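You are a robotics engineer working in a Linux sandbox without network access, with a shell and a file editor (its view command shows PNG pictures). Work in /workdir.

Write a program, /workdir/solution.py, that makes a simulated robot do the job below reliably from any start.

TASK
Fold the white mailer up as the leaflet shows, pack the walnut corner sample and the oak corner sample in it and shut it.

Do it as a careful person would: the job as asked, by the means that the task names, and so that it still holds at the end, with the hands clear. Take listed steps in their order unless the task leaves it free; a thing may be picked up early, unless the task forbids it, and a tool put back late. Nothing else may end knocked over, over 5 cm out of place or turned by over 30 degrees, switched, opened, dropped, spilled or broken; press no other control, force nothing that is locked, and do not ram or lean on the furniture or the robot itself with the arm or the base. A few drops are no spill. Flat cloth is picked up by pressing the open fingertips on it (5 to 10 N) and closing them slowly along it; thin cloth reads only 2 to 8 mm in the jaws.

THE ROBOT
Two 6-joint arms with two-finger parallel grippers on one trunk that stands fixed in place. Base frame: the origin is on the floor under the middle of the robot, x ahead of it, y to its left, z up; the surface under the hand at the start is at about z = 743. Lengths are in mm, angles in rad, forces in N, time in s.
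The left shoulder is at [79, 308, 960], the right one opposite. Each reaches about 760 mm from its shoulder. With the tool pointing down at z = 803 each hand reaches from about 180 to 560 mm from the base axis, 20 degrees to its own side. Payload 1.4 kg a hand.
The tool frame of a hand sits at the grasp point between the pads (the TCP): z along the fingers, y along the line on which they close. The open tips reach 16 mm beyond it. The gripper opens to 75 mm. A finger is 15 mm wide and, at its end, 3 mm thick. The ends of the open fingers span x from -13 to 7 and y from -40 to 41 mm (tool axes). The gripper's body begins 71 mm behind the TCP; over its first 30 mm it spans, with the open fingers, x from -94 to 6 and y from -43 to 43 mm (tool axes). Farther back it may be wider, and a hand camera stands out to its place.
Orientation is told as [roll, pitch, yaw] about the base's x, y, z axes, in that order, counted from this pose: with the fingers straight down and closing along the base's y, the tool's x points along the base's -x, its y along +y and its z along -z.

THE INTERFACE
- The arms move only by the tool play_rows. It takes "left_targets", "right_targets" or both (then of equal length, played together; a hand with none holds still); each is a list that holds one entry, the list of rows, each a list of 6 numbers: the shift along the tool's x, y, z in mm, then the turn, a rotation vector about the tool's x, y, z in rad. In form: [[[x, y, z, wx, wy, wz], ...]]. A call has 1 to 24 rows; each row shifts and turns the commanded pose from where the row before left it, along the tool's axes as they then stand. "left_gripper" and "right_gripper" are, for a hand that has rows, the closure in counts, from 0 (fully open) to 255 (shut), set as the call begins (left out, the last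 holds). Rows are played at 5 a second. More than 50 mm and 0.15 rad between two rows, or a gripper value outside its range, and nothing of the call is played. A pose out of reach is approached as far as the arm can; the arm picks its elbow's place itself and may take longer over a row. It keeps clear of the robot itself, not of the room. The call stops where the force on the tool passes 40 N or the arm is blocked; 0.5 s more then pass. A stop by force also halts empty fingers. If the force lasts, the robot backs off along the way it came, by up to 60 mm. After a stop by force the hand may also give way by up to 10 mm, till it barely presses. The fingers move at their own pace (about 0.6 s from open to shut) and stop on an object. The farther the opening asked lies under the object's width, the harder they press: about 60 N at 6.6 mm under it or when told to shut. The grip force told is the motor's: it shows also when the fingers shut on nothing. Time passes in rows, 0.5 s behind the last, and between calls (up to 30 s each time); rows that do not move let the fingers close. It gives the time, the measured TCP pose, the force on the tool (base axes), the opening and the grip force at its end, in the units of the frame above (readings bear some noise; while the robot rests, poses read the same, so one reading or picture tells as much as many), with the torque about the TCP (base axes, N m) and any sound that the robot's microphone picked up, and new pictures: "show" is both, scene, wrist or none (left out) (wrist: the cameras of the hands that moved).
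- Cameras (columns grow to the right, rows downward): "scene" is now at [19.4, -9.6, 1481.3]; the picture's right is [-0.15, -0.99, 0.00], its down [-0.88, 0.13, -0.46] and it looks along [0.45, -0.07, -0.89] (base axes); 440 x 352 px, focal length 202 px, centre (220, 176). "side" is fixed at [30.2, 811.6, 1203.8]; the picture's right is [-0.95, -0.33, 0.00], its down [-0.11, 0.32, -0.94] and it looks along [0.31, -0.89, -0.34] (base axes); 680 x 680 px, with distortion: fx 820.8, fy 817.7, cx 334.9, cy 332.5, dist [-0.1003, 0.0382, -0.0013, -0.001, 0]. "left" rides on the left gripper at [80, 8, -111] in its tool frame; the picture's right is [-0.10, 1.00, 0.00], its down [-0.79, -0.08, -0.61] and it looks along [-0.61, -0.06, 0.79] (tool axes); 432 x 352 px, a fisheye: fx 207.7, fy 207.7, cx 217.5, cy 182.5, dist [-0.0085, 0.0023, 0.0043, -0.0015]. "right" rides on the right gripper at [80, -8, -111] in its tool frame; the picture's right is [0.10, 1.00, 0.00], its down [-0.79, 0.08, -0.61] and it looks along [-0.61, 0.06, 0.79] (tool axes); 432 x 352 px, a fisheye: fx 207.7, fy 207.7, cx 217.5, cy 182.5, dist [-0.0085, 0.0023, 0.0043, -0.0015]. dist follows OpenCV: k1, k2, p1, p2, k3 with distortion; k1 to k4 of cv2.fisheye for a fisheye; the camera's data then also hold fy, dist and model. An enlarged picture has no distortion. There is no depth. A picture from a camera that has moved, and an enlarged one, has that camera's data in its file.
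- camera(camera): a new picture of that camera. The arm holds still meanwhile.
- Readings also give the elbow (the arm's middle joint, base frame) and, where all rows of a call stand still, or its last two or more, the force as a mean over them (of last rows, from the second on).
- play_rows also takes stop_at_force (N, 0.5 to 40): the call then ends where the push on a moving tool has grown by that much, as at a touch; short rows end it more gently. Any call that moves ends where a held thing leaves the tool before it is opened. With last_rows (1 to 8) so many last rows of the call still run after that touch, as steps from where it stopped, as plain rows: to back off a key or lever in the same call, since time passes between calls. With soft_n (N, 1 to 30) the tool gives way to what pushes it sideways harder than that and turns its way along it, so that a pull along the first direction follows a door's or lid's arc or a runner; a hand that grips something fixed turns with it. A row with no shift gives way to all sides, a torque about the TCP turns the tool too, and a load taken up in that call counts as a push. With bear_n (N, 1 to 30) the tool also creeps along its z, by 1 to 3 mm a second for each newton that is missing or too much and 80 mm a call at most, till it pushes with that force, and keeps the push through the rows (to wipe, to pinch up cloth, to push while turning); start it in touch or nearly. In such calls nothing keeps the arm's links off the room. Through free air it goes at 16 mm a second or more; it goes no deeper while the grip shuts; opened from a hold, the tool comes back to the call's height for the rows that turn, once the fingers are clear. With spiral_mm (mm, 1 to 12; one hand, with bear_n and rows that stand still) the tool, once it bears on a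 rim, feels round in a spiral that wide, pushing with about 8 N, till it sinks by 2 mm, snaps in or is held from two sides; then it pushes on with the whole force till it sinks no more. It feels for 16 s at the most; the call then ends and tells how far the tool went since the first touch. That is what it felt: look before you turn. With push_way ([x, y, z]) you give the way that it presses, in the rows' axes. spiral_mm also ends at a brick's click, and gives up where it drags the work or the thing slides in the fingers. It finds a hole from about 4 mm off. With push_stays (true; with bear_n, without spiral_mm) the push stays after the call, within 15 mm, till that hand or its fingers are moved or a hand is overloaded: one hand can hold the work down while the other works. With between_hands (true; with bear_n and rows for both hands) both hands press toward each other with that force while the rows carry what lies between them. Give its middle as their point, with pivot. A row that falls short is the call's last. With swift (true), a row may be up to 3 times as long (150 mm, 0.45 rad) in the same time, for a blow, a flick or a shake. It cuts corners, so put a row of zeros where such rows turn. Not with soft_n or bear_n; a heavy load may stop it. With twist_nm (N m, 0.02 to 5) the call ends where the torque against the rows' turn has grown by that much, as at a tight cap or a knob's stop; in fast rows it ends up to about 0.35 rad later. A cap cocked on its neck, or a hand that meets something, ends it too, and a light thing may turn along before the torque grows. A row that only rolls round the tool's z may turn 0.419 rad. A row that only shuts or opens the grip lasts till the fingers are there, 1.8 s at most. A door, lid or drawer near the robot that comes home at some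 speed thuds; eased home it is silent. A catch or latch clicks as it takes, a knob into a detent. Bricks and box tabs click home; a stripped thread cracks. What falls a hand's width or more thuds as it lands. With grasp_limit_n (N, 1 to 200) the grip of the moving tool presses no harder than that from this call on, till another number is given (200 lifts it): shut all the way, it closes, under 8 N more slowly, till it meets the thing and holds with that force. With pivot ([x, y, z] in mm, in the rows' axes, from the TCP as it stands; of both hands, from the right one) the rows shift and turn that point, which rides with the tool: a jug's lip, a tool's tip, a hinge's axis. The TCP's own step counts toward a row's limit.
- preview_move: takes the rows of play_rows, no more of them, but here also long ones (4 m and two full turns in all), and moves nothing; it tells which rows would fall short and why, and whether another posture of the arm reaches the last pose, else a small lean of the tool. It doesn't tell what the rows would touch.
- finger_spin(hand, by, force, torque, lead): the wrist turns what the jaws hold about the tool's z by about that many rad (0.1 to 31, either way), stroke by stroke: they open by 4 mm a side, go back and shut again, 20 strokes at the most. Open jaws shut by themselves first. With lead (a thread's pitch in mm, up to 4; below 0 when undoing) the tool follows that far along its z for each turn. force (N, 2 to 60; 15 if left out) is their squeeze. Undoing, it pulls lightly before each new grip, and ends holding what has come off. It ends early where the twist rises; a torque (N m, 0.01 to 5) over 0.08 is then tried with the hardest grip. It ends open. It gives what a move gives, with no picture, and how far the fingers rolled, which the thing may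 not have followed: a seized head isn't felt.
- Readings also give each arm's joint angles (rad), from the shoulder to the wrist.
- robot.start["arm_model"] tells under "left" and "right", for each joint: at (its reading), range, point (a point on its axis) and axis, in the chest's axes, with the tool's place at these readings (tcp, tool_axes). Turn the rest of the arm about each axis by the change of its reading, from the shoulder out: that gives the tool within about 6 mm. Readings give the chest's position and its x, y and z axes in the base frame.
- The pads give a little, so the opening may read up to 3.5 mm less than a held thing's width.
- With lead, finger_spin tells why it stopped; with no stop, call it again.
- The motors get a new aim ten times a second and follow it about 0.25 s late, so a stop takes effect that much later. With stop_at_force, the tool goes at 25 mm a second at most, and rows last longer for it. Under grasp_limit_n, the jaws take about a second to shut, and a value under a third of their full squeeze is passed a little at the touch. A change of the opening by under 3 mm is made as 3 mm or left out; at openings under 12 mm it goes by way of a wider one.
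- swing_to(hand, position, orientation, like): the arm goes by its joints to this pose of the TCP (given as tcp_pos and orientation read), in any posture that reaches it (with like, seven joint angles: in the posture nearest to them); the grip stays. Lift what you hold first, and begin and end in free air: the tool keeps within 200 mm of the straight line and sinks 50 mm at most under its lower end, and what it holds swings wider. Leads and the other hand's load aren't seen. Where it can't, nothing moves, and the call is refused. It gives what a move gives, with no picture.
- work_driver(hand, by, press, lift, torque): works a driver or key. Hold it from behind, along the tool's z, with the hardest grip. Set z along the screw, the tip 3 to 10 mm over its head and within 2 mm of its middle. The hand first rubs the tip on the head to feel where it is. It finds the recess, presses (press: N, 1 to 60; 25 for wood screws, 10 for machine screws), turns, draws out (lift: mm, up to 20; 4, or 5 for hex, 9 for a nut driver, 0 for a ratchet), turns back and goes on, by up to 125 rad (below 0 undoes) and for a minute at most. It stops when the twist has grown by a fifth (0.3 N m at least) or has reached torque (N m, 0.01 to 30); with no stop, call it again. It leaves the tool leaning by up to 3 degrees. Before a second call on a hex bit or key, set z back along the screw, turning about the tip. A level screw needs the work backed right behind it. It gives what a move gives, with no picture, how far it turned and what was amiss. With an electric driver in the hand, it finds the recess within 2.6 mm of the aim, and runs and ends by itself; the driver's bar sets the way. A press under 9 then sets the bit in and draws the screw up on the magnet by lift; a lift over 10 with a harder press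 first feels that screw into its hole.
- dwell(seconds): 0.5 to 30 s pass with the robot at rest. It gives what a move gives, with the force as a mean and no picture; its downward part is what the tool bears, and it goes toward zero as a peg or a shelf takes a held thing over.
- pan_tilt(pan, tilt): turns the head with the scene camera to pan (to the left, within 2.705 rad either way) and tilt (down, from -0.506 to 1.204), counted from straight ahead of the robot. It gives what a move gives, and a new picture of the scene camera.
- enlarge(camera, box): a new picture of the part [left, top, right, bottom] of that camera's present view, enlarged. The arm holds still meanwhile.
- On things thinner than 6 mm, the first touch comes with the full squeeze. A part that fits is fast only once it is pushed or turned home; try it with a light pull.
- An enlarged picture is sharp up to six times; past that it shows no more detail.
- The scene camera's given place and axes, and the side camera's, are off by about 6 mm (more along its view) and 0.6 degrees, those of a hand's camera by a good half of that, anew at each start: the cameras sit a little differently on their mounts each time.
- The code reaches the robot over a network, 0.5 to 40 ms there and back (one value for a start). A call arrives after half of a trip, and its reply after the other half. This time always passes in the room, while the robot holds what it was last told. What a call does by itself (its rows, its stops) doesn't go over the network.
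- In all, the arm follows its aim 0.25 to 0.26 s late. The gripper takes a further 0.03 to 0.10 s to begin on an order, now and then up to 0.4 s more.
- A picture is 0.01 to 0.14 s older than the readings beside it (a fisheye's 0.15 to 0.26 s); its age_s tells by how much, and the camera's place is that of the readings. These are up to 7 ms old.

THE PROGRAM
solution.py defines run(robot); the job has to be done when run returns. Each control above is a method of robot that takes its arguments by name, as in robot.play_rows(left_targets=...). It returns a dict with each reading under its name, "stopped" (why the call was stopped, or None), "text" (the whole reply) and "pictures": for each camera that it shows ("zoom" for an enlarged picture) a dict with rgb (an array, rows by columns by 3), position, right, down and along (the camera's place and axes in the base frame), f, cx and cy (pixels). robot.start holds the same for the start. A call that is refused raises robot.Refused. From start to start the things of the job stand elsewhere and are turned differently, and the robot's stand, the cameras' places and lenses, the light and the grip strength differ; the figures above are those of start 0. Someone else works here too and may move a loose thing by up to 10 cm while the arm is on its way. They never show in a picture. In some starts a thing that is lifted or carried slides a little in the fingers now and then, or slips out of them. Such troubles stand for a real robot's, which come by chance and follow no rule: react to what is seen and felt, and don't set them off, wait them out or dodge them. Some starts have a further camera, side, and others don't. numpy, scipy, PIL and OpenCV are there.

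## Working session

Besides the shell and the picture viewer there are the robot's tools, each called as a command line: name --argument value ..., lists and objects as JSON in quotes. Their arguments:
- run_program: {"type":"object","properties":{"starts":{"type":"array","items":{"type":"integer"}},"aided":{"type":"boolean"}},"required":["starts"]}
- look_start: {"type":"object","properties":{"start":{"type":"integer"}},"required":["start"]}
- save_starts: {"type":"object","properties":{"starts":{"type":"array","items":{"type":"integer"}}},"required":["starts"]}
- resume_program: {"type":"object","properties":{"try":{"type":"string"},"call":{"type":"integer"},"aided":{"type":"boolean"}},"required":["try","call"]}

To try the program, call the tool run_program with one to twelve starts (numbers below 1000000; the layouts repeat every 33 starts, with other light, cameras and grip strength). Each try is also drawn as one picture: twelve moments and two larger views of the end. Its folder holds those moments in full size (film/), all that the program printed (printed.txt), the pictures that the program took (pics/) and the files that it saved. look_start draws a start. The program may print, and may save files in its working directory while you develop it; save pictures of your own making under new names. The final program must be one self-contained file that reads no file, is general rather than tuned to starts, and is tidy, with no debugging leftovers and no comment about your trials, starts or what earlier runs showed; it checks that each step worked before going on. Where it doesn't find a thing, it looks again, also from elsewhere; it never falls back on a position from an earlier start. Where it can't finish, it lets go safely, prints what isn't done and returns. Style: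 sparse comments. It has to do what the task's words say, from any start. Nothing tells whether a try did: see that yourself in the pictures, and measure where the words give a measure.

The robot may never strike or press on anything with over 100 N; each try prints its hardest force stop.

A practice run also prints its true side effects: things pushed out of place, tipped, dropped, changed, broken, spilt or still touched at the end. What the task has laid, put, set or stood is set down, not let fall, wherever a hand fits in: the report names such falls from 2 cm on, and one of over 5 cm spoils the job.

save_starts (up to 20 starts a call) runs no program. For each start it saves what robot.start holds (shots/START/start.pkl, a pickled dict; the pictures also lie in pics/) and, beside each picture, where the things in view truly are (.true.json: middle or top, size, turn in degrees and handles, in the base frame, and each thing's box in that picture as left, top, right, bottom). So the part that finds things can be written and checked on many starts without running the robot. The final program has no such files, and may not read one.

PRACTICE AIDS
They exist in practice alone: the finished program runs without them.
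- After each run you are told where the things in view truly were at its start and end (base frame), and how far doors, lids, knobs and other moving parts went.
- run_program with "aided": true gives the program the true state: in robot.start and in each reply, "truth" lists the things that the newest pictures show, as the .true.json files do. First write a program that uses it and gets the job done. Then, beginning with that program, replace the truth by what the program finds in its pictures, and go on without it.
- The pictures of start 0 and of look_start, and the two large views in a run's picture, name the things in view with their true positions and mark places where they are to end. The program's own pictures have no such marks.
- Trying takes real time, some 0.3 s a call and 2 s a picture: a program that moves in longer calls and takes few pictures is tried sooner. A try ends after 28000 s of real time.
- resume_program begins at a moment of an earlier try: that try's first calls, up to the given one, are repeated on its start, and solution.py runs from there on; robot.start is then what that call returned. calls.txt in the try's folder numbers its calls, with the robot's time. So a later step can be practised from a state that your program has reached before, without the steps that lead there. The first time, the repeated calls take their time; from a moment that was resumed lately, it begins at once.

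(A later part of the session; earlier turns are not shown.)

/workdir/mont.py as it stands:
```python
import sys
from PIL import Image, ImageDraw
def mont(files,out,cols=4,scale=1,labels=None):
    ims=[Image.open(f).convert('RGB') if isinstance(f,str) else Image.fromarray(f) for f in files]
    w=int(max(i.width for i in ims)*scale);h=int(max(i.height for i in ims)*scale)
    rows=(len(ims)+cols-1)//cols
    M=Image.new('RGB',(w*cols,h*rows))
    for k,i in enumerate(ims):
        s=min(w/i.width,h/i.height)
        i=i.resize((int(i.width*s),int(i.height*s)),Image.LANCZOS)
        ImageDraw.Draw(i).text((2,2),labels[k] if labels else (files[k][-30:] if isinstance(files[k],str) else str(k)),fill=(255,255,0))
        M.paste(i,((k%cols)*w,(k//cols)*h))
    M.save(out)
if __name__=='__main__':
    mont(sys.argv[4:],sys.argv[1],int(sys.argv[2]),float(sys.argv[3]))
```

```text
truly, at the start (base frame, mm): white mailer middle [386.0, -154.0, 749.0], turned -78.0 degrees; walnut corner sample middle [641.0, 115.0, 757.0], turned 86.0 degrees; white mailer inside top [390.0, -153.0, 750.0], turned -78.0 degrees; oak corner sample middle [400.0, -482.0, 757.0], turned 31.0 degrees; shirt mount middle [457.0, 517.0, 746.0], turned -98.0 degrees; white mailer right front ear middle [320.0, -306.0, 749.0], turned to -0.0 degrees (shut 90.0, open 0.0); white mailer right inner wall middle [431.0, -358.0, 749.0], turned to -0.0 degrees (shut 90.0, open 0.0); mailer leaflet middle [605.0, -588.0, 880.0], turned -95.0 degrees; white mailer left inner wall middle [341.0, 51.0, 749.0], turned to -0.0 degrees (shut 90.0, open 0.0); white mailer right wall top middle [424.0, -324.0, 749.0], turned to -0.0 degrees (shut 90.0, open 0.0); white mailer right outer wall middle [416.0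, -290.0, 749.0], turned to 0.0 degrees (shut 90.0, open 0.0); white mailer left wall top middle [348.0, 17.0, 749.0], turned to -0.0 degrees (shut 90.0, open 0.0)
truly, at the end (base frame, mm): white mailer middle [413.0, -114.0, 749.0], turned -99.0 degrees; walnut corner sample middle [421.0, -96.0, 760.0], turned 171.0 degrees; white mailer inside top [417.0, -114.0, 750.0], turned -99.0 degrees; oak corner sample middle [416.0, -139.0, 760.0], turned -9.0 degrees; shirt mount middle [457.0, 517.0, 746.0], turned -98.0 degrees; white mailer right wall top middle [396.0, -218.0, 812.0], turned to 92.8 degrees (shut 90.0, open 0.0); mailer leaflet middle [605.0, -588.0, 880.0], turned -95.0 degrees; white mailer right front ear middle [359.0, -212.0, 779.0], turned to 89.6 degrees (shut 90.0, open 0.0); white mailer right outer wall middle [395.0, -221.0, 781.0], turned to 89.6 degrees (shut 90.0, open 0.0); white mailer right inner wall middle [397.0, -214.0, 780.0], turned to 86.6 degrees (shut 90.0, open 0.0); white mailer right lid wing middle [397.0, -210.0, 786.0], turned to 90.0 degrees (shut 90.0, open 0.0); white mailer right back ear middle [432.0, -223.0, 779.0], turned to 89.6 degrees (shut 90.0, open 0.0); packing work board middle [462.0, -270.0, 743.0], turned -95.0 degrees
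truly, parts that move: white mailer right front ear turns from 90 (shut) to 0 (open) degrees: -0 at the start, -4.7 to 153.6 on the way, 89.6 at the end; white mailer right inner wall turns from 90 (shut) to 0 (open) degrees: -0 at the start, -0.1 to 113.1 on the way, 86.6 at the end; white mailer left inner wall turns from 90 (shut) to 0 (open) degrees: -0 at the start, -0 to 114.6 on the way, 86.8 at the end; white mailer right wall top turns from 90 (shut) to 0 (open) degrees: -0 at the start, -0 to 98.9 on the way, 92.8 at the end; white mailer right outer wall turns from 90 (shut) to 0 (open) degrees: 0 at the start, -0.1 to 90.5 on the way, 89.6 at the end; white mailer left wall top turns from 90 (shut) to 0 (open) degrees: -0 at the start, -0 to 98.9 on the way, 92.5 at the end; white mailer front wall turns from 90 (shut) to 0 (open) degrees: 0 at the start, 0 to 137.1 on the way, 89.2 at the end; white mailer left back ear turns from 90 (shut) to 0 (open) degrees: 0 at the start, -7.4 to 135.3 on the way, 89.6 at the end
The mailer is folded up and shut, with both samples in it.

start 406: the program ran to its end; ended at 1205 s after 708 calls; force stops 0; side effects: none; picture: runs/161_start406/film.png
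truly, at the start (base frame, mm): white mailer middle [348.0, -16.0, 747.0], turned -84.0 degrees; walnut corner sample middle [459.0, 368.0, 756.0], turned 32.0 degrees; white mailer inside top [352.0, -16.0, 749.0], turned -84.0 degrees; oak corner sample middle [498.0, -380.0, 756.0], turned -148.0 degrees; white mailer left outer wall middle [335.0, 123.0, 747.0], turned to 0.0 degrees (shut 90.0, open 0.0); white mailer left wall top middle [332.0, 158.0, 747.0], turned to -0.0 degrees (shut 90.0, open 0.0); white mailer left front ear middle [239.0, 109.0, 747.0], turned to -0.0 degrees (shut 90.0, open 0.0); white mailer left inner wall middle [328.0, 192.0, 747.0], turned to -0.0 degrees (shut 90.0, open 0.0); white mailer left back ear middle [432.0, 127.0, 747.0], turned to 0.0 degrees (shut 90.0, open 0.0); white mailer front wall middle [251.0, -26.0, 747.0], turned to 0.0 degrees (shut 90.0, open 0.0); white mailer back wall middle [446.0, -7.0, 747.0], turned to 0.0 degrees (shut 90.0, open 0.0); white mailer left lid wing middle [532.0, 123.0, 747.0], turned to 0.0 degrees (shut 90.0, open 0.0); white mailer right inner wall middle [368.0, -224.0, 747.0], turned to -0.0 degrees (shut 90.0, open 0.0); white mailer lid middle [542.0, 2.0, 747.0], turned to -0.0 degrees (shut 90.0, open 0.0); white mailer right wall top middle [365.0, -190.0, 747.0], turned to -0.0 degrees (shut 90.0, open 0.0); white mailer right outer wall middle [362.0, -156.0, 747.0], turned to 0.0 degrees (shut 90.0, open 0.0)
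truly, at the end (base frame, mm): white mailer middle [412.0, -8.0, 747.0], turned -92.0 degrees; walnut corner sample middle [413.0, -30.0, 759.0], turned -1.0 degrees; white mailer inside top [416.0, -8.0, 749.0], turned -92.0 degrees; oak corner sample middle [417.0, 12.0, 759.0], turned 178.0 degrees; shirt mount middle [227.0, 678.0, 745.0], turned -80.0 degrees; white mailer left wall top middle [415.0, 97.0, 810.0], turned to 92.7 degrees (shut 90.0, open 0.0); white mailer left front ear middle [378.0, 98.0, 778.0], turned to 89.6 degrees (shut 90.0, open 0.0); white mailer right wall top middle [409.0, -113.0, 810.0], turned to 92.5 degrees (shut 90.0, open 0.0); white mailer left outer wall middle [415.0, 100.0, 779.0], turned to 89.6 degrees (shut 90.0, open 0.0); white mailer right front ear middle [372.0, -112.0, 778.0], turned to 89.6 degrees (shut 90.0, open 0.0); white mailer left inner wall middle [415.0, 93.0, 779.0], turned to 86.6 degrees (shut 90.0, open 0.0); white mailer left lid wing middle [415.0, 88.0, 784.0], turned to 91.1 degrees (shut 90.0, open 0.0); white mailer right outer wall middle [408.0, -117.0, 779.0], turned to 89.6 degrees (shut 90.0, open 0.0); white mailer right inner wall middle [409.0, -109.0, 779.0], turned to 86.8 degrees (shut 90.0, open 0.0); white mailer right lid wing middle [409.0, -105.0, 784.0], turned to 91.0 degrees (shut 90.0, open 0.0); mailer leaflet middle [670.0, -392.0, 878.0], turned -84.0 degrees
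truly, parts that move: white mailer left outer wall turns from 90 (shut) to 0 (open) degrees: 0 at the start, -0.1 to 90.5 on the way, 89.6 at the end; white mailer left wall top turns from 90 (shut) to 0 (open) degrees: -0 at the start, -0 to 99.7 on the way, 92.7 at the end; white mailer left front ear turns from 90 (shut) to 0 (open) degrees: -0 at the start, -7.4 to 115.1 on the way, 89.6 at the end; white mailer left inner wall turns from 90 (shut) to 0 (open) degrees: -0 at the start, -0 to 114 on the way, 86.6 at the end; white mailer left back ear turns from 90 (shut) to 0 (open) degrees: 0 at the start, -8.5 to 133.3 on the way, 89.6 at the end; white mailer front wall turns from 90 (shut) to 0 (open) degrees: 0 at the start, 0 to 138.4 on the way, 89.2 at the end; white mailer back wall turns from 90 (shut) to 0 (open) degrees: 0 at the start, 0 to 91.2 on the way, 90.6 at the end; white mailer left lid wing turns from 90 (shut) to 0 (open) degrees: 0 at the start, -11.7 to 172 on the way, 91.1 at the end
The mailer is folded up and shut, with both samples in it.

start 410: the program ran to its end; ended at 1403 s after 873 calls; force stops 0; side effects: none; picture: runs/161_start410/film.png
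truly, at the start (base frame, mm): white mailer middle [509.0, -100.0, 754.0], turned 137.0 degrees; walnut corner sample middle [743.0, 106.0, 762.0], turned -171.0 degrees; white mailer inside top [507.0, -102.0, 755.0], turned 137.0 degrees; oak corner sample middle [358.0, -462.0, 762.0], turned 102.0 degrees; white mailer tuck flap middle [312.0, -308.0, 754.0], turned to -0.0 degrees (shut 90.0, open 0.0); white mailer lid middle [376.0, -241.0, 754.0], turned to 0.0 degrees (shut 90.0, open 0.0); white mailer right lid wing middle [287.0, -159.0, 754.0], turned to 0.0 degrees (shut 90.0, open 0.0); white mailer back wall middle [442.0, -171.0, 754.0], turned to -0.0 degrees (shut 90.0, open 0.0); white mailer right back ear middle [345.0, -77.0, 754.0], turned to 0.0 degrees (shut 90.0, open 0.0); white mailer left lid wing middle [462.0, -325.0, 754.0], turned to 0.0 degrees (shut 90.0, open 0.0); packing work board middle [481.0, -242.0, 748.0], turned -101.0 degrees; white mailer left back ear middle [541.0, -262.0, 754.0], turned to 0.0 degrees (shut 90.0, open 0.0); white mailer right outer wall middle [408.0, -3.0, 754.0], turned to 0.0 degrees (shut 90.0, open 0.0); white mailer right wall top middle [382.0, 21.0, 754.0], turned to -0.0 degrees (shut 90.0, open 0.0); shirt mount middle [561.0, 552.0, 751.0], turned -103.0 degrees; white mailer right inner wall middle [357.0, 44.0, 754.0], turned to -0.0 degrees (shut 90.0, open 0.0)
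truly, at the end (base frame, mm): white mailer middle [407.0, -7.0, 754.0], turned -92.0 degrees; walnut corner sample middle [411.0, 15.0, 765.0], turned -91.0 degrees; white mailer inside top [411.0, -7.0, 755.0], turned -92.0 degrees; oak corner sample middle [411.0, -26.0, 765.0], turned 89.0 degrees; white mailer left wall top middle [410.0, 99.0, 817.0], turned to 92.5 degrees (shut 90.0, open 0.0); white mailer left front ear middle [373.0, 100.0, 784.0], turned to 89.6 degrees (shut 90.0, open 0.0); mailer leaflet middle [588.0, -574.0, 885.0], turned -101.0 degrees; white mailer left outer wall middle [410.0, 102.0, 785.0], turned to 89.6 degrees (shut 90.0, open 0.0); white mailer left lid wing middle [410.0, 91.0, 791.0], turned to 89.1 degrees (shut 90.0, open 0.0); white mailer left inner wall middle [410.0, 95.0, 785.0], turned to 86.9 degrees (shut 90.0, open 0.0); white mailer left back ear middle [447.0, 97.0, 784.0], turned to 89.6 degrees (shut 90.0, open 0.0); shirt mount middle [561.0, 552.0, 751.0], turned -103.0 degrees; packing work board middle [482.0, -242.0, 748.0], turned -101.0 degrees; white mailer front wall middle [340.0, -5.0, 785.0], turned to 89.2 degrees (shut 90.0, open 0.0); white mailer tuck flap middle [344.0, -5.0, 784.0], turned to 88.1 degrees (shut 90.0, open 0.0); white mailer lid middle [408.0, -7.0, 814.0], turned to 91.5 degrees (shut 90.0, open 0.0)
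truly, parts that move: white mailer tuck flap turns from 90 (shut) to 0 (open) degrees: -0 at the start, -0 to 123.6 on the way, 88.1 at the end; white mailer lid turns from 90 (shut) to 0 (open) degrees: 0 at the start, -7 to 91.5 on the way, 91.5 at the end; white mailer right lid wing turns from 90 (shut) to 0 (open) degrees: 0 at the start, 0 to 172 on the way, 90.7 at the end; white mailer back wall turns from 90 (shut) to 0 (open) degrees: -0 at the start, -0 to 91.2 on the way, 90.6 at the end; white mailer right back ear turns from 90 (shut) to 0 (open) degrees: 0 at the start, -10.7 to 161.9 on the way, 89.6 at the end; white mailer left lid wing turns from 90 (shut) to 0 (open) degrees: 0 at the start, -11.1 to 172 on the way, 89.1 at the end; white mailer left back ear turns from 90 (shut) to 0 (open) degrees: 0 at the start, -10.7 to 131.5 on the way, 89.6 at the end; white mailer right outer wall turns from 90 (shut) to 0 (open) degrees: 0 at the start, -0.1 to 90.4 on the way, 89.6 at the end
The mailer is folded up and shut, with both samples in it.

start 413: the program ran to its end; ended at 1352 s after 837 calls; force stops 0; side effects: none; picture: runs/161_start413/film.png
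truly, at the start (base frame, mm): white mailer middle [315.0, -117.0, 750.0], turned -98.0 degrees; walnut corner sample middle [472.0, 144.0, 758.0], turned 0.0 degrees; white mailer inside top [319.0, -118.0, 751.0], turned -98.0 degrees; oak corner sample middle [357.0, -484.0, 758.0], turned -166.0 degrees; white mailer left front ear middle [238.0, 30.0, 750.0], turned to -0.0 degrees (shut 90.0, open 0.0); white mailer left outer wall middle [334.0, 21.0, 750.0], turned to 0.0 degrees (shut 90.0, open 0.0); white mailer right inner wall middle [286.0, -324.0, 750.0], turned to -0.0 degrees (shut 90.0, open 0.0); white mailer left wall top middle [339.0, 56.0, 750.0], turned to -0.0 degrees (shut 90.0, open 0.0); white mailer right wall top middle [291.0, -290.0, 750.0], turned to -0.0 degrees (shut 90.0, open 0.0); white mailer front wall middle [218.0, -104.0, 750.0], turned to 0.0 degrees (shut 90.0, open 0.0); white mailer left inner wall middle [344.0, 90.0, 750.0], turned to -0.0 degrees (shut 90.0, open 0.0); white mailer right outer wall middle [296.0, -256.0, 750.0], turned to 0.0 degrees (shut 90.0, open 0.0); white mailer right back ear middle [392.0, -264.0, 750.0], turned to 0.0 degrees (shut 90.0, open 0.0); white mailer left back ear middle [430.0, 3.0, 750.0], turned to 0.0 degrees (shut 90.0, open 0.0); packing work board middle [415.0, -232.0, 744.0], turned -98.0 degrees; white mailer back wall middle [412.0, -131.0, 750.0], turned to 0.0 degrees (shut 90.0, open 0.0)
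truly, at the end (base frame, mm): white mailer middle [371.0, -85.0, 750.0], turned -99.0 degrees; walnut corner sample middle [375.0, -105.0, 761.0], turned 80.0 degrees; white mailer inside top [375.0, -85.0, 751.0], turned -99.0 degrees; oak corner sample middle [375.0, -62.0, 761.0], turned -99.0 degrees; mailer leaflet middle [540.0, -558.0, 881.0], turned -98.0 degrees; shirt mount middle [455.0, 550.0, 747.0], turned -99.0 degrees; white mailer right wall top middle [355.0, -189.0, 813.0], turned to 92.7 degrees (shut 90.0, open 0.0); white mailer right front ear middle [318.0, -183.0, 781.0], turned to 89.6 degrees (shut 90.0, open 0.0); white mailer right outer wall middle [354.0, -192.0, 782.0], turned to 89.6 degrees (shut 90.0, open 0.0); white mailer right inner wall middle [355.0, -185.0, 782.0], turned to 86.6 degrees (shut 90.0, open 0.0); white mailer right lid wing middle [356.0, -181.0, 787.0], turned to 89.9 degrees (shut 90.0, open 0.0); white mailer right back ear middle [390.0, -194.0, 780.0], turned to 89.6 degrees (shut 90.0, open 0.0); packing work board middle [416.0, -232.0, 744.0], turned -98.0 degrees; white mailer left wall top middle [387.0, 19.0, 813.0], turned to 90.3 degrees (shut 90.0, open 0.0); white mailer left front ear middle [350.0, 25.0, 781.0], turned to 89.6 degrees (shut 90.0, open 0.0); white mailer left outer wall middle [387.0, 23.0, 782.0], turned to 89.6 degrees (shut 90.0, open 0.0)
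truly, parts that move: white mailer left front ear turns from 90 (shut) to 0 (open) degrees: -0 at the start, -5 to 113.2 on the way, 89.6 at the end; white mailer left outer wall turns from 90 (shut) to 0 (open) degrees: 0 at the start, -0.1 to 90.5 on the way, 89.6 at the end; white mailer right inner wall turns from 90 (shut) to 0 (open) degrees: -0 at the start, -0 to 112.3 on the way, 86.6 at the end; white mailer left wall top turns from 90 (shut) to 0 (open) degrees: -0 at the start, -0 to 99.5 on the way, 90.3 at the end; white mailer right wall top turns from 90 (shut) to 0 (open) degrees: -0 at the start, -0 to 99.6 on the way, 92.7 at the end; white mailer front wall turns from 90 (shut) to 0 (open) degrees: 0 at the start, 0 to 137.2 on the way, 89.2 at the end; white mailer left inner wall turns from 90 (shut) to 0 (open) degrees: -0 at the start, -0 to 112.9 on the way, 89 at the end; white mailer right outer wall turns from 90 (shut) to 0 (open) degrees: 0 at the start, -0.1 to 90.4 on the way, 89.6 at the end
The mailer is folded up and shut, with both samples in it.

start 417: the program ran to its end; ended at 1290 s after 756 calls; force stops 0; side effects: none; picture: runs/161_start417/film.png
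truly, at the start (base frame, mm): white mailer middle [437.0, 242.0, 752.0], turned -49.0 degrees; walnut corner sample middle [477.0, 590.0, 760.0], turned 65.0 degrees; white mailer inside top [440.0, 245.0, 753.0], turned -49.0 degrees; oak corner sample middle [615.0, -68.0, 760.0], turned -18.0 degrees; white mailer left inner wall middle [299.0, 399.0, 752.0], turned to -0.0 degrees (shut 90.0, open 0.0); white mailer left wall top middle [322.0, 373.0, 752.0], turned to -0.0 degrees (shut 90.0, open 0.0); shirt mount middle [-1.0, 686.0, 749.0], turned -53.0 degrees; white mailer left outer wall middle [344.0, 347.0, 752.0], turned to 0.0 degrees (shut 90.0, open 0.0); white mailer left front ear middle [275.0, 280.0, 752.0], turned to -0.0 degrees (shut 90.0, open 0.0); white mailer left back ear middle [421.0, 407.0, 752.0], turned to 0.0 degrees (shut 90.0, open 0.0); white mailer left lid wing middle [505.0, 462.0, 752.0], turned to 0.0 degrees (shut 90.0, open 0.0)
truly, at the end (base frame, mm): white mailer middle [405.0, 171.0, 752.0], turned -71.0 degrees; walnut corner sample middle [399.0, 191.0, 763.0], turned -161.0 degrees; white mailer inside top [409.0, 172.0, 753.0], turned -71.0 degrees; oak corner sample middle [414.0, 152.0, 763.0], turned 20.0 degrees; white mailer left wall top middle [370.0, 270.0, 815.0], turned to 91.7 degrees (shut 90.0, open 0.0); white mailer left front ear middle [335.0, 258.0, 782.0], turned to 89.6 degrees (shut 90.0, open 0.0); white mailer left outer wall middle [369.0, 273.0, 783.0], turned to 89.6 degrees (shut 90.0, open 0.0); white mailer left inner wall middle [372.0, 267.0, 783.0], turned to 87.7 degrees (shut 90.0, open 0.0); white mailer left lid wing middle [373.0, 263.0, 789.0], turned to 89.8 degrees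 (shut 90.0, open 0.0); white mailer left back ear middle [405.0, 282.0, 782.0], turned to 89.6 degrees (shut 90.0, open 0.0); shirt mount middle [-1.0, 686.0, 749.0], turned -53.0 degrees; white mailer lid middle [406.0, 171.0, 812.0], turned to 91.5 degrees (shut 90.0, open 0.0); white mailer front wall middle [342.0, 149.0, 783.0], turned to 89.2 degrees (shut 90.0, open 0.0); white mailer tuck flap middle [345.0, 150.0, 782.0], turned to 88.0 degrees (shut 90.0, open 0.0); white mailer back wall middle [468.0, 193.0, 783.0], turned to 90.6 degrees (shut 90.0, open 0.0)
truly, parts that move: white mailer left inner wall turns from 90 (shut) to 0 (open) degrees: -0 at the start, -0 to 116.1 on the way, 87.7 at the end; white mailer left wall top turns from 90 (shut) to 0 (open) degrees: -0 at the start, -0 to 98.9 on the way, 91.7 at the end; white mailer left outer wall turns from 90 (shut) to 0 (open) degrees: 0 at the start, -0.1 to 90.5 on the way, 89.6 at the end; white mailer left front ear turns from 90 (shut) to 0 (open) degrees: -0 at the start, -8.7 to 123.4 on the way, 89.6 at the end; white mailer left back ear turns from 90 (shut) to 0 (open) degrees: 0 at the start, -8.6 to 130.3 on the way, 89.6 at the end; white mailer left lid wing turns from 90 (shut) to 0 (open) degrees: 0 at the start, -13.9 to 172 on the way, 89.8 at the end; white mailer back wall turns from 90 (shut) to 0 (open) degrees: -0 at the start, -0 to 91.6 on the way, 90.6 at the end; white mailer front wall turns from 90 (shut) to 0 (open) degrees: 0 at the start, 0 to 139 on the way, 89.2 at the end
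The mailer is folded up and shut, with both samples in it.

start 419: the program ran to its end; ended at 1293 s after 777 calls; force stops 1, the hardest at 40 N; side effects: none; picture: runs/161_start419/film.png
truly, at the start (base frame, mm): white mailer middle [437.0, -105.0, 745.0], turned 16.0 degrees; walnut corner sample middle [615.0, 252.0, 754.0], turned -164.0 degrees; white mailer inside top [436.0, -101.0, 747.0], turned 16.0 degrees; oak corner sample middle [455.0, -456.0, 754.0], turned -176.0 degrees; white mailer left wall top middle [268.0, -152.0, 745.0], turned to -0.0 degrees (shut 90.0, open 0.0); white mailer left outer wall middle [302.0, -143.0, 745.0], turned to 0.0 degrees (shut 90.0, open 0.0); white mailer left inner wall middle [235.0, -161.0, 745.0], turned to -0.0 degrees (shut 90.0, open 0.0); white mailer left front ear middle [333.0, -235.0, 745.0], turned to -0.0 degrees (shut 90.0, open 0.0); shirt mount middle [370.0, 592.0, 743.0], turned -91.0 degrees; white mailer left back ear middle [281.0, -48.0, 745.0], turned to 0.0 degrees (shut 90.0, open 0.0); packing work board middle [453.0, -161.0, 739.0], turned -88.0 degrees; white mailer front wall middle [463.0, -199.0, 745.0], turned to 0.0 degrees (shut 90.0, open 0.0); white mailer tuck flap middle [360.0, 172.0, 745.0], turned to -0.0 degrees (shut 90.0, open 0.0); white mailer back wall middle [410.0, -10.0, 745.0], turned to -0.0 degrees (shut 90.0, open 0.0); white mailer left lid wing middle [268.0, 51.0, 745.0], turned to 0.0 degrees (shut 90.0, open 0.0); white mailer lid middle [385.0, 82.0, 745.0], turned to 0.0 degrees (shut 90.0, open 0.0)
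truly, at the end (base frame, mm): white mailer middle [369.0, -3.0, 745.0], turned -89.0 degrees; walnut corner sample middle [638.0, 320.0, 754.0], turned 179.0 degrees; white mailer inside top [373.0, -3.0, 747.0], turned -89.0 degrees; oak corner sample middle [372.0, 20.0, 757.0], turned -179.0 degrees; shirt mount middle [370.0, 592.0, 743.0], turned -91.0 degrees; white mailer left lid wing middle [414.0, 94.0, 876.0], turned to 91.6 degrees (shut 90.0, open 0.0); white mailer left wall top middle [368.0, 102.0, 808.0], turned to 92.9 degrees (shut 90.0, open 0.0); white mailer left front ear middle [331.0, 101.0, 776.0], turned to 89.6 degrees (shut 90.0, open 0.0); white mailer left outer wall middle [368.0, 105.0, 777.0], turned to 89.6 degrees (shut 90.0, open 0.0); white mailer left inner wall middle [368.0, 98.0, 777.0], turned to 86.5 degrees (shut 90.0, open 0.0); white mailer left back ear middle [405.0, 102.0, 776.0], turned to 89.6 degrees (shut 90.0, open 0.0); mailer leaflet middle [632.0, -459.0, 877.0], turned -88.0 degrees; white mailer tuck flap middle [442.0, -2.0, 966.0], turned to 0.1 degrees (shut 90.0, open 0.0)
truly, parts that move: white mailer left wall top turns from 90 (shut) to 0 (open) degrees: -0 at the start, -0.1 to 98.2 on the way, 92.9 at the end; white mailer left outer wall turns from 90 (shut) to 0 (open) degrees: 0 at the start, -0.1 to 90.5 on the way, 89.6 at the end; white mailer left inner wall turns from 90 (shut) to 0 (open) degrees: -0 at the start, -0 to 114 on the way, 86.5 at the end; white mailer left front ear turns from 90 (shut) to 0 (open) degrees: -0 at the start, -6.2 to 115.6 on the way, 89.6 at the end; white mailer left back ear turns from 90 (shut) to 0 (open) degrees: 0 at the start, -10.5 to 135.9 on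 the way, 89.6 at the end; white mailer front wall turns from 90 (shut) to 0 (open) degrees: 0 at the start, 0 to 137.8 on the way, 89.9 at the end; white mailer tuck flap turns from 90 (shut) to 0 (open) degrees: -0 at the start, -0 to 0.1 on the way, 0.1 at the end; white mailer back wall turns from 90 (shut) to 0 (open) degrees: -0 at the start, -0 to 91.8 on the way, 89.1 at the end
Stopped: could not pack the samples. Not done: packing the samples; shutting the mailer

start 421: the program ran to its end; ended at 1264 s after 760 calls; force stops 0; side effects: none; picture: runs/161_start421/film.png
truly, at the start (base frame, mm): white mailer middle [354.0, 100.0, 749.0], turned -76.0 degrees; walnut corner sample middle [562.0, 389.0, 757.0], turned 82.0 degrees; white mailer inside top [357.0, 101.0, 750.0], turned -76.0 degrees; oak corner sample middle [475.0, -172.0, 757.0], turned 80.0 degrees; shirt mount middle [175.0, 707.0, 746.0], turned -75.0 degrees; white mailer left inner wall middle [303.0, 303.0, 749.0], turned to -0.0 degrees (shut 90.0, open 0.0); white mailer left wall top middle [312.0, 269.0, 749.0], turned to -0.0 degrees (shut 90.0, open 0.0); white mailer left outer wall middle [320.0, 236.0, 749.0], turned to 0.0 degrees (shut 90.0, open 0.0); white mailer right inner wall middle [404.0, -103.0, 749.0], turned to -0.0 degrees (shut 90.0, open 0.0); white mailer left front ear middle [227.0, 207.0, 749.0], turned to -0.0 degrees (shut 90.0, open 0.0); white mailer left back ear middle [415.0, 254.0, 749.0], turned to 0.0 degrees (shut 90.0, open 0.0); white mailer right wall top middle [396.0, -70.0, 749.0], turned to -0.0 degrees (shut 90.0, open 0.0); white mailer right front ear middle [292.0, -55.0, 749.0], turned to -0.0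 degrees (shut 90.0, open 0.0); white mailer right outer wall middle [387.0, -36.0, 749.0], turned to 0.0 degrees (shut 90.0, open 0.0)
truly, at the end (base frame, mm): white mailer middle [407.0, 112.0, 749.0], turned -80.0 degrees; walnut corner sample middle [409.0, 136.0, 760.0], turned -170.0 degrees; white mailer inside top [411.0, 113.0, 750.0], turned -80.0 degrees; oak corner sample middle [414.0, 89.0, 760.0], turned 9.0 degrees; shirt mount middle [175.0, 707.0, 746.0], turned -75.0 degrees; white mailer left wall top middle [389.0, 216.0, 812.0], turned to 92.3 degrees (shut 90.0, open 0.0); white mailer left front ear middle [352.0, 210.0, 780.0], turned to 89.6 degrees (shut 90.0, open 0.0); white mailer left outer wall middle [388.0, 219.0, 781.0], turned to 89.6 degrees (shut 90.0, open 0.0); white mailer left inner wall middle [390.0, 212.0, 781.0], turned to 87.0 degrees (shut 90.0, open 0.0); white mailer left lid wing middle [391.0, 208.0, 786.0], turned to 90.0 degrees (shut 90.0, open 0.0); white mailer left back ear middle [425.0, 222.0, 779.0], turned to 89.6 degrees (shut 90.0, open 0.0)
truly, parts that move: white mailer left inner wall turns from 90 (shut) to 0 (open) degrees: -0 at the start, -0 to 110.1 on the way, 87 at the end; white mailer left wall top turns from 90 (shut) to 0 (open) degrees: -0 at the start, -0.3 to 98.4 on the way, 92.3 at the end; white mailer left outer wall turns from 90 (shut) to 0 (open) degrees: 0 at the start, -0.1 to 90.5 on the way, 89.6 at the end; white mailer right inner wall turns from 90 (shut) to 0 (open) degrees: -0 at the start, -0 to 111.9 on the way, 87.7 at the end; white mailer left front ear turns from 90 (shut) to 0 (open) degrees: -0 at the start, -7 to 112.4 on the way, 89.6 at the end; white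 mailer left back ear turns from 90 (shut) to 0 (open) degrees: 0 at the start, -9.2 to 132.7 on the way, 89.6 at the end; white mailer right wall top turns from 90 (shut) to 0 (open) degrees: -0 at the start, -0.5 to 98.4 on the way, 91.7 at the end; white mailer right front ear turns from 90 (shut) to 0 (open) degrees: -0 at the start, -7 to 158.9 on the way, 89.6 at the end
The mailer is folded up and shut, with both samples in it.

start 423: the program ran to its end; ended at 1199 s after 691 calls; force stops 0; side effects: none; picture: runs/161_start423/film.png
truly, at the start (base frame, mm): white mailer middle [356.0, -41.0, 759.0], turned -90.0 degrees; walnut corner sample middle [670.0, 195.0, 767.0], turned -69.0 degrees; white mailer inside top [360.0, -41.0, 760.0], turned -90.0 degrees; oak corner sample middle [292.0, -321.0, 767.0], turned 17.0 degrees; white mailer right front ear middle [260.0, -176.0, 759.0], turned to -0.0 degrees (shut 90.0, open 0.0); white mailer right outer wall middle [356.0, -181.0, 759.0], turned to 0.0 degrees (shut 90.0, open 0.0); white mailer right wall top middle [357.0, -216.0, 759.0], turned to -0.0 degrees (shut 90.0, open 0.0); white mailer right inner wall middle [357.0, -250.0, 759.0], turned to -0.0 degrees (shut 90.0, open 0.0); white mailer front wall middle [258.0, -41.0, 759.0], turned to 0.0 degrees (shut 90.0, open 0.0); packing work board middle [408.0, -158.0, 753.0], turned -101.0 degrees; white mailer right back ear middle [453.0, -175.0, 759.0], turned to 0.0 degrees (shut 90.0, open 0.0); white mailer back wall middle [454.0, -40.0, 759.0], turned to -0.0 degrees (shut 90.0, open 0.0); white mailer left front ear middle [258.0, 94.0, 759.0], turned to -0.0 degrees (shut 90.0, open 0.0); white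 mailer right lid wing middle [552.0, -160.0, 759.0], turned to 0.0 degrees (shut 90.0, open 0.0); white mailer left inner wall middle [355.0, 168.0, 759.0], turned to -0.0 degrees (shut 90.0, open 0.0); white mailer left outer wall middle [355.0, 99.0, 759.0], turned to 0.0 degrees (shut 90.0, open 0.0)
truly, at the end (base frame, mm): white mailer middle [381.0, -52.0, 759.0], turned -102.0 degrees; walnut corner sample middle [382.0, -31.0, 770.0], turned 167.0 degrees; white mailer inside top [385.0, -53.0, 760.0], turned -102.0 degrees; oak corner sample middle [376.0, -74.0, 770.0], turned -13.0 degrees; mailer leaflet middle [515.0, -490.0, 890.0], turned -101.0 degrees; white mailer right wall top middle [359.0, -155.0, 822.0], turned to 92.1 degrees (shut 90.0, open 0.0); white mailer right outer wall middle [359.0, -158.0, 790.0], turned to 89.6 degrees (shut 90.0, open 0.0); white mailer right front ear middle [323.0, -147.0, 789.0], turned to 89.6 degrees (shut 90.0, open 0.0); white mailer right inner wall middle [360.0, -151.0, 790.0], turned to 87.3 degrees (shut 90.0, open 0.0); white mailer right lid wing middle [361.0, -146.0, 796.0], turned to 91.0 degrees (shut 90.0, open 0.0); shirt mount middle [485.0, 628.0, 756.0], turned -103.0 degrees; white mailer right back ear middle [395.0, -162.0, 789.0], turned to 89.6 degrees (shut 90.0, open 0.0); white mailer left front ear middle [368.0, 59.0, 789.0], turned to 89.6 degrees (shut 90.0, open 0.0); white mailer left wall top middle [404.0, 51.0, 822.0], turned to 92.6 degrees (shut 90.0, open 0.0); packing work board middle [408.0, -158.0, 753.0], turned -101.0 degrees; white mailer left outer wall middle [404.0, 54.0, 790.0], turned to 89.6 degrees (shut 90.0, open 0.0)
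truly, parts that move: white mailer right front ear turns from 90 (shut) to 0 (open) degrees: -0 at the start, -6.1 to 151 on the way, 89.6 at the end; white mailer right outer wall turns from 90 (shut) to 0 (open) degrees: 0 at the start, -0.1 to 90.4 on the way, 89.6 at the end; white mailer right wall top turns from 90 (shut) to 0 (open) degrees: -0 at the start, -0.1 to 99 on the way, 92.1 at the end; white mailer right inner wall turns from 90 (shut) to 0 (open) degrees: -0 at the start, -0 to 110.3 on the way, 87.3 at the end; white mailer front wall turns from 90 (shut) to 0 (open) degrees: 0 at the start, 0 to 137.8 on the way, 89.2 at the end; white mailer right back ear turns from 90 (shut) to 0 (open) degrees: 0 at the start, -7.8 to 168.2 on the way, 89.6 at the end; white mailer back wall turns from 90 (shut) to 0 (open) degrees: -0 at the start, -0 to 91.2 on the way, 90.6 at the end; white mailer left front ear turns from 90 (shut) to 0 (open) degrees: -0 at the start, -6.1 to 114.6 on the way, 89.6 at the end
The mailer is folded up and shut, with both samples in it.

start 427: the program ran to its end; ended at 1211 s after 710 calls; force stops 0; side effects: none; picture: runs/161_start427/film.png
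truly, at the start (base frame, mm): white mailer middle [419.0, 62.0, 760.0], turned -79.0 degrees; walnut corner sample middle [711.0, 356.0, 769.0], turned 17.0 degrees; white mailer inside top [423.0, 63.0, 762.0], turned -79.0 degrees; oak corner sample middle [447.0, -348.0, 769.0], turned -137.0 degrees; white mailer left inner wall middle [380.0, 268.0, 760.0], turned to -0.0 degrees (shut 90.0, open 0.0); white mailer left wall top middle [387.0, 234.0, 760.0], turned to -0.0 degrees (shut 90.0, open 0.0); shirt mount middle [362.0, 738.0, 758.0], turned -90.0 degrees; white mailer left front ear middle [299.0, 177.0, 760.0], turned to -0.0 degrees (shut 90.0, open 0.0); white mailer left outer wall middle [393.0, 200.0, 760.0], turned to 0.0 degrees (shut 90.0, open 0.0); mailer leaflet middle [652.0, -360.0, 891.0], turned -93.0 degrees; white mailer right inner wall middle [458.0, -143.0, 760.0], turned to -0.0 degrees (shut 90.0, open 0.0); white mailer left back ear middle [489.0, 213.0, 760.0], turned to 0.0 degrees (shut 90.0, open 0.0); white mailer right front ear middle [349.0, -88.0, 760.0], turned to -0.0 degrees (shut 90.0, open 0.0); white mailer right wall top middle [452.0, -110.0, 760.0], turned to -0.0 degrees (shut 90.0, open 0.0)
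truly, at the end (base frame, mm): white mailer middle [401.0, 17.0, 760.0], turned -91.0 degrees; walnut corner sample middle [404.0, 40.0, 772.0], turned 178.0 degrees; white mailer inside top [405.0, 17.0, 762.0], turned -91.0 degrees; oak corner sample middle [403.0, -3.0, 772.0], turned -2.0 degrees; shirt mount middle [362.0, 738.0, 758.0], turned -90.0 degrees; white mailer right wall top middle [399.0, -88.0, 823.0], turned to 92.3 degrees (shut 90.0, open 0.0); white mailer right front ear middle [362.0, -87.0, 791.0], turned to 89.6 degrees (shut 90.0, open 0.0); white mailer right outer wall middle [399.0, -91.0, 792.0], turned to 89.6 degrees (shut 90.0, open 0.0); white mailer right inner wall middle [399.0, -84.0, 792.0], turned to 87.0 degrees (shut 90.0, open 0.0); white mailer right lid wing middle [399.0, -80.0, 797.0], turned to 90.3 degrees (shut 90.0, open 0.0); white mailer right back ear middle [435.0, -89.0, 790.0], turned to 89.6 degrees (shut 90.0, open 0.0); mailer leaflet middle [652.0, -360.0, 891.0], turned -93.0 degrees; white mailer left wall top middle [404.0, 122.0, 823.0], turned to 92.7 degrees (shut 90.0, open 0.0); white mailer left front ear middle [367.0, 123.0, 791.0], turned to 89.6 degrees (shut 90.0, open 0.0); white mailer left outer wall middle [404.0, 126.0, 792.0], turned to 89.6 degrees (shut 90.0, open 0.0)
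truly, parts that move: white mailer left inner wall turns from 90 (shut) to 0 (open) degrees: -0 at the start, -0 to 112.9 on the way, 86.6 at the end; white mailer left wall top turns from 90 (shut) to 0 (open) degrees: -0 at the start, -0.2 to 98.4 on the way, 92.7 at the end; white mailer left front ear turns from 90 (shut) to 0 (open) degrees: -0 at the start, -7 to 110.4 on the way, 89.6 at the end; white mailer left outer wall turns from 90 (shut) to 0 (open) degrees: 0 at the start, -0.1 to 90.5 on the way, 89.6 at the end; white mailer right inner wall turns from 90 (shut) to 0 (open) degrees: -0 at the start, -0 to 112.9 on the way, 87 at the end; white mailer left back ear turns from 90 (shut) to 0 (open) degrees: 0 at the start, -9.2 to 127.9 on the way, 89.6 at the end; white mailer right front ear turns from 90 (shut) to 0 (open) degrees: -0 at the start, -7 to 153.9 on the way, 89.6 at the end; white mailer right wall top turns from 90 (shut) to 0 (open) degrees: -0 at the start, -0 to 98.7 on the way, 92.3 at the end
The mailer is folded up and shut, with both samples in it.
```

```bash
cd /workdir && python3 mont.py m.png 6 0.7 $(for d in runs/161_start*; do ls $d/pics/*_zoom.png | sort -t/ -k4 -n | tail -1; done) && tail -130 runs/161_start419/calls.txt | cut -c1-150; grep -i "force" runs/161_start{396,399,419}/calls.txt | cut -c1-220 | head; ls runs/161_start419/pics | grep png | tail -50 | tr '\n' ' '
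```

```text
648 1076.9 s play_rows
649 1077.9 s play_rows
650 1079.0 s play_rows
651 1080.9 s play_rows
652 1082.0 s play_rows
653 1083.2 s play_rows
654 1084.3 s play_rows
655 1087.9 s play_rows
656 1092.7 s play_rows
657 1092.7 s enlarge
658 1093.5 s play_rows
659 1094.2 s play_rows
660 1096.4 s play_rows
661 1097.1 s play_rows
662 1098.1 s play_rows
663 1099.0 s play_rows
664 1100.6 s play_rows
665 1101.8 s play_rows
666 1103.1 s play_rows
667 1104.7 s play_rows
668 1106.2 s play_rows
669 1110.6 s play_rows
670 1110.7 s enlarge
671 1111.3 s camera
672 1111.4 s enlarge
673 1111.6 s enlarge
674 1120.6 s play_rows
675 1120.6 s enlarge
676 1121.7 s play_rows
677 1122.4 s play_rows
678 1123.5 s play_rows
679 1124.5 s play_rows
680 1125.5 s play_rows
681 1126.4 s play_rows
682 1127.6 s play_rows
683 1128.8 s play_rows
684 1130.0 s play_rows
685 1136.5 s play_rows
686 1136.6 s enlarge
687 1137.2 s camera
688 1137.3 s enlarge
689 1137.4 s enlarge
690 1146.3 s play_rows
691 1146.3 s enlarge
692 1147.3 s play_rows
693 1148.1 s play_rows
694 1149.2 s play_rows
695 1150.4 s play_rows
696 1151.6 s play_rows
697 1152.8 s play_rows
698 1158.8 s play_rows
699 1158.8 s enlarge
700 1159.5 s camera
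701 1159.6 s enlarge
702 1159.7 s enlarge
703 1168.4 s play_rows
704 1168.4 s enlarge
705 1169.4 s play_rows
706 1170.2 s play_rows
707 1171.1 s play_rows
708 1172.2 s play_rows
709 1173.5 s play_rows
710 1174.7 s play_rows
711 1181.3 s play_rows
712 1181.3 s enlarge
713 1182.0 s camera
714 1182.1 s enlarge
715 1182.2 s enlarge
716 1191.1 s play_rows
717 1191.1 s enlarge
718 1192.1 s play_rows
719 1192.9 s play_rows
720 1194.0 s play_rows
721 1195.3 s play_rows
722 1196.6 s play_rows
723 1203.3 s play_rows
724 1203.3 s enlarge
725 1204.0 s camera
726 1204.0 s enlarge
727 1204.2 s enlarge
728 1213.1 s play_rows
729 1213.1 s enlarge
730 1214.2 s play_rows
731 1214.9 s play_rows
732 1216.0 s play_rows
733 1217.3 s play_rows
734 1218.6 s play_rows
735 1225.2 s play_rows
736 1225.2 s enlarge
737 1225.9 s camera
738 1226.0 s enlarge
739 1226.1 s enlarge
740 1235.1 s play_rows
741 1235.1 s enlarge
742 1236.2 s play_rows
743 1236.9 s play_rows
744 1237.8 s play_rows
745 1238.8 s play_rows
746 1240.0 s play_rows
747 1241.2 s play_rows
748 1242.3 s play_rows
749 1248.8 s play_rows
750 1248.9 s enlarge
751 1249.5 s camera
752 1249.6 s enlarge
753 1249.7 s enlarge
754 1258.2 s play_rows
755 1258.2 s enlarge
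756 1259.2 s play_rows
757 1260.0 s play_rows
758 1261.1 s play_rows
759 1262.4 s play_rows
760 1263.7 s play_rows
761 1270.0 s play_rows
762 1270.0 s enlarge
763 1270.7 s camera
764 1270.8 s enlarge
765 1271.0 s enlarge
766 1280.0 s play_rows
767 1280.1 s enlarge
768 1281.1 s play_rows
769 1281.8 s play_rows
770 1283.0 s play_rows
771 1284.2 s play_rows
772 1285.6 s play_rows
773 1292.1 s play_rows
774 1292.1 s enlarge
775 1292.7 s camera
776 1292.8 s enlarge
777 1292.9 s enlarge
727_zoom.png 728_zoom.png 730_zoom.png 737_left.png 741_zoom.png 742_scene.png 743_zoom.png 744_zoom.png 746_zoom.png 750_left.png 754_zoom.png 755_scene.png 756_zoom.png 757_zoom.png 759_zoom.png 763_left.png 767_zoom.png 768_scene.png 769_zoom.png 770_zoom.png 772_zoom.png 775_left.png 779_zoom.png 780_scene.png 781_zoom.png 782_zoom.png 784_zoom.png 787_left.png 791_zoom.png 792_scene.png 793_zoom.png 794_zoom.png 796_zoom.png 801_left.png 805_zoom.png 806_scene.png 807_zoom.png 808_zoom.png 810_zoom.png 813_left.png 817_zoom.png 818_scene.png 819_zoom.png 820_zoom.png 822_zoom.png 825_left.png 829_zoom.png 830_scene.png 831_zoom.png 832_zoom.png 
```

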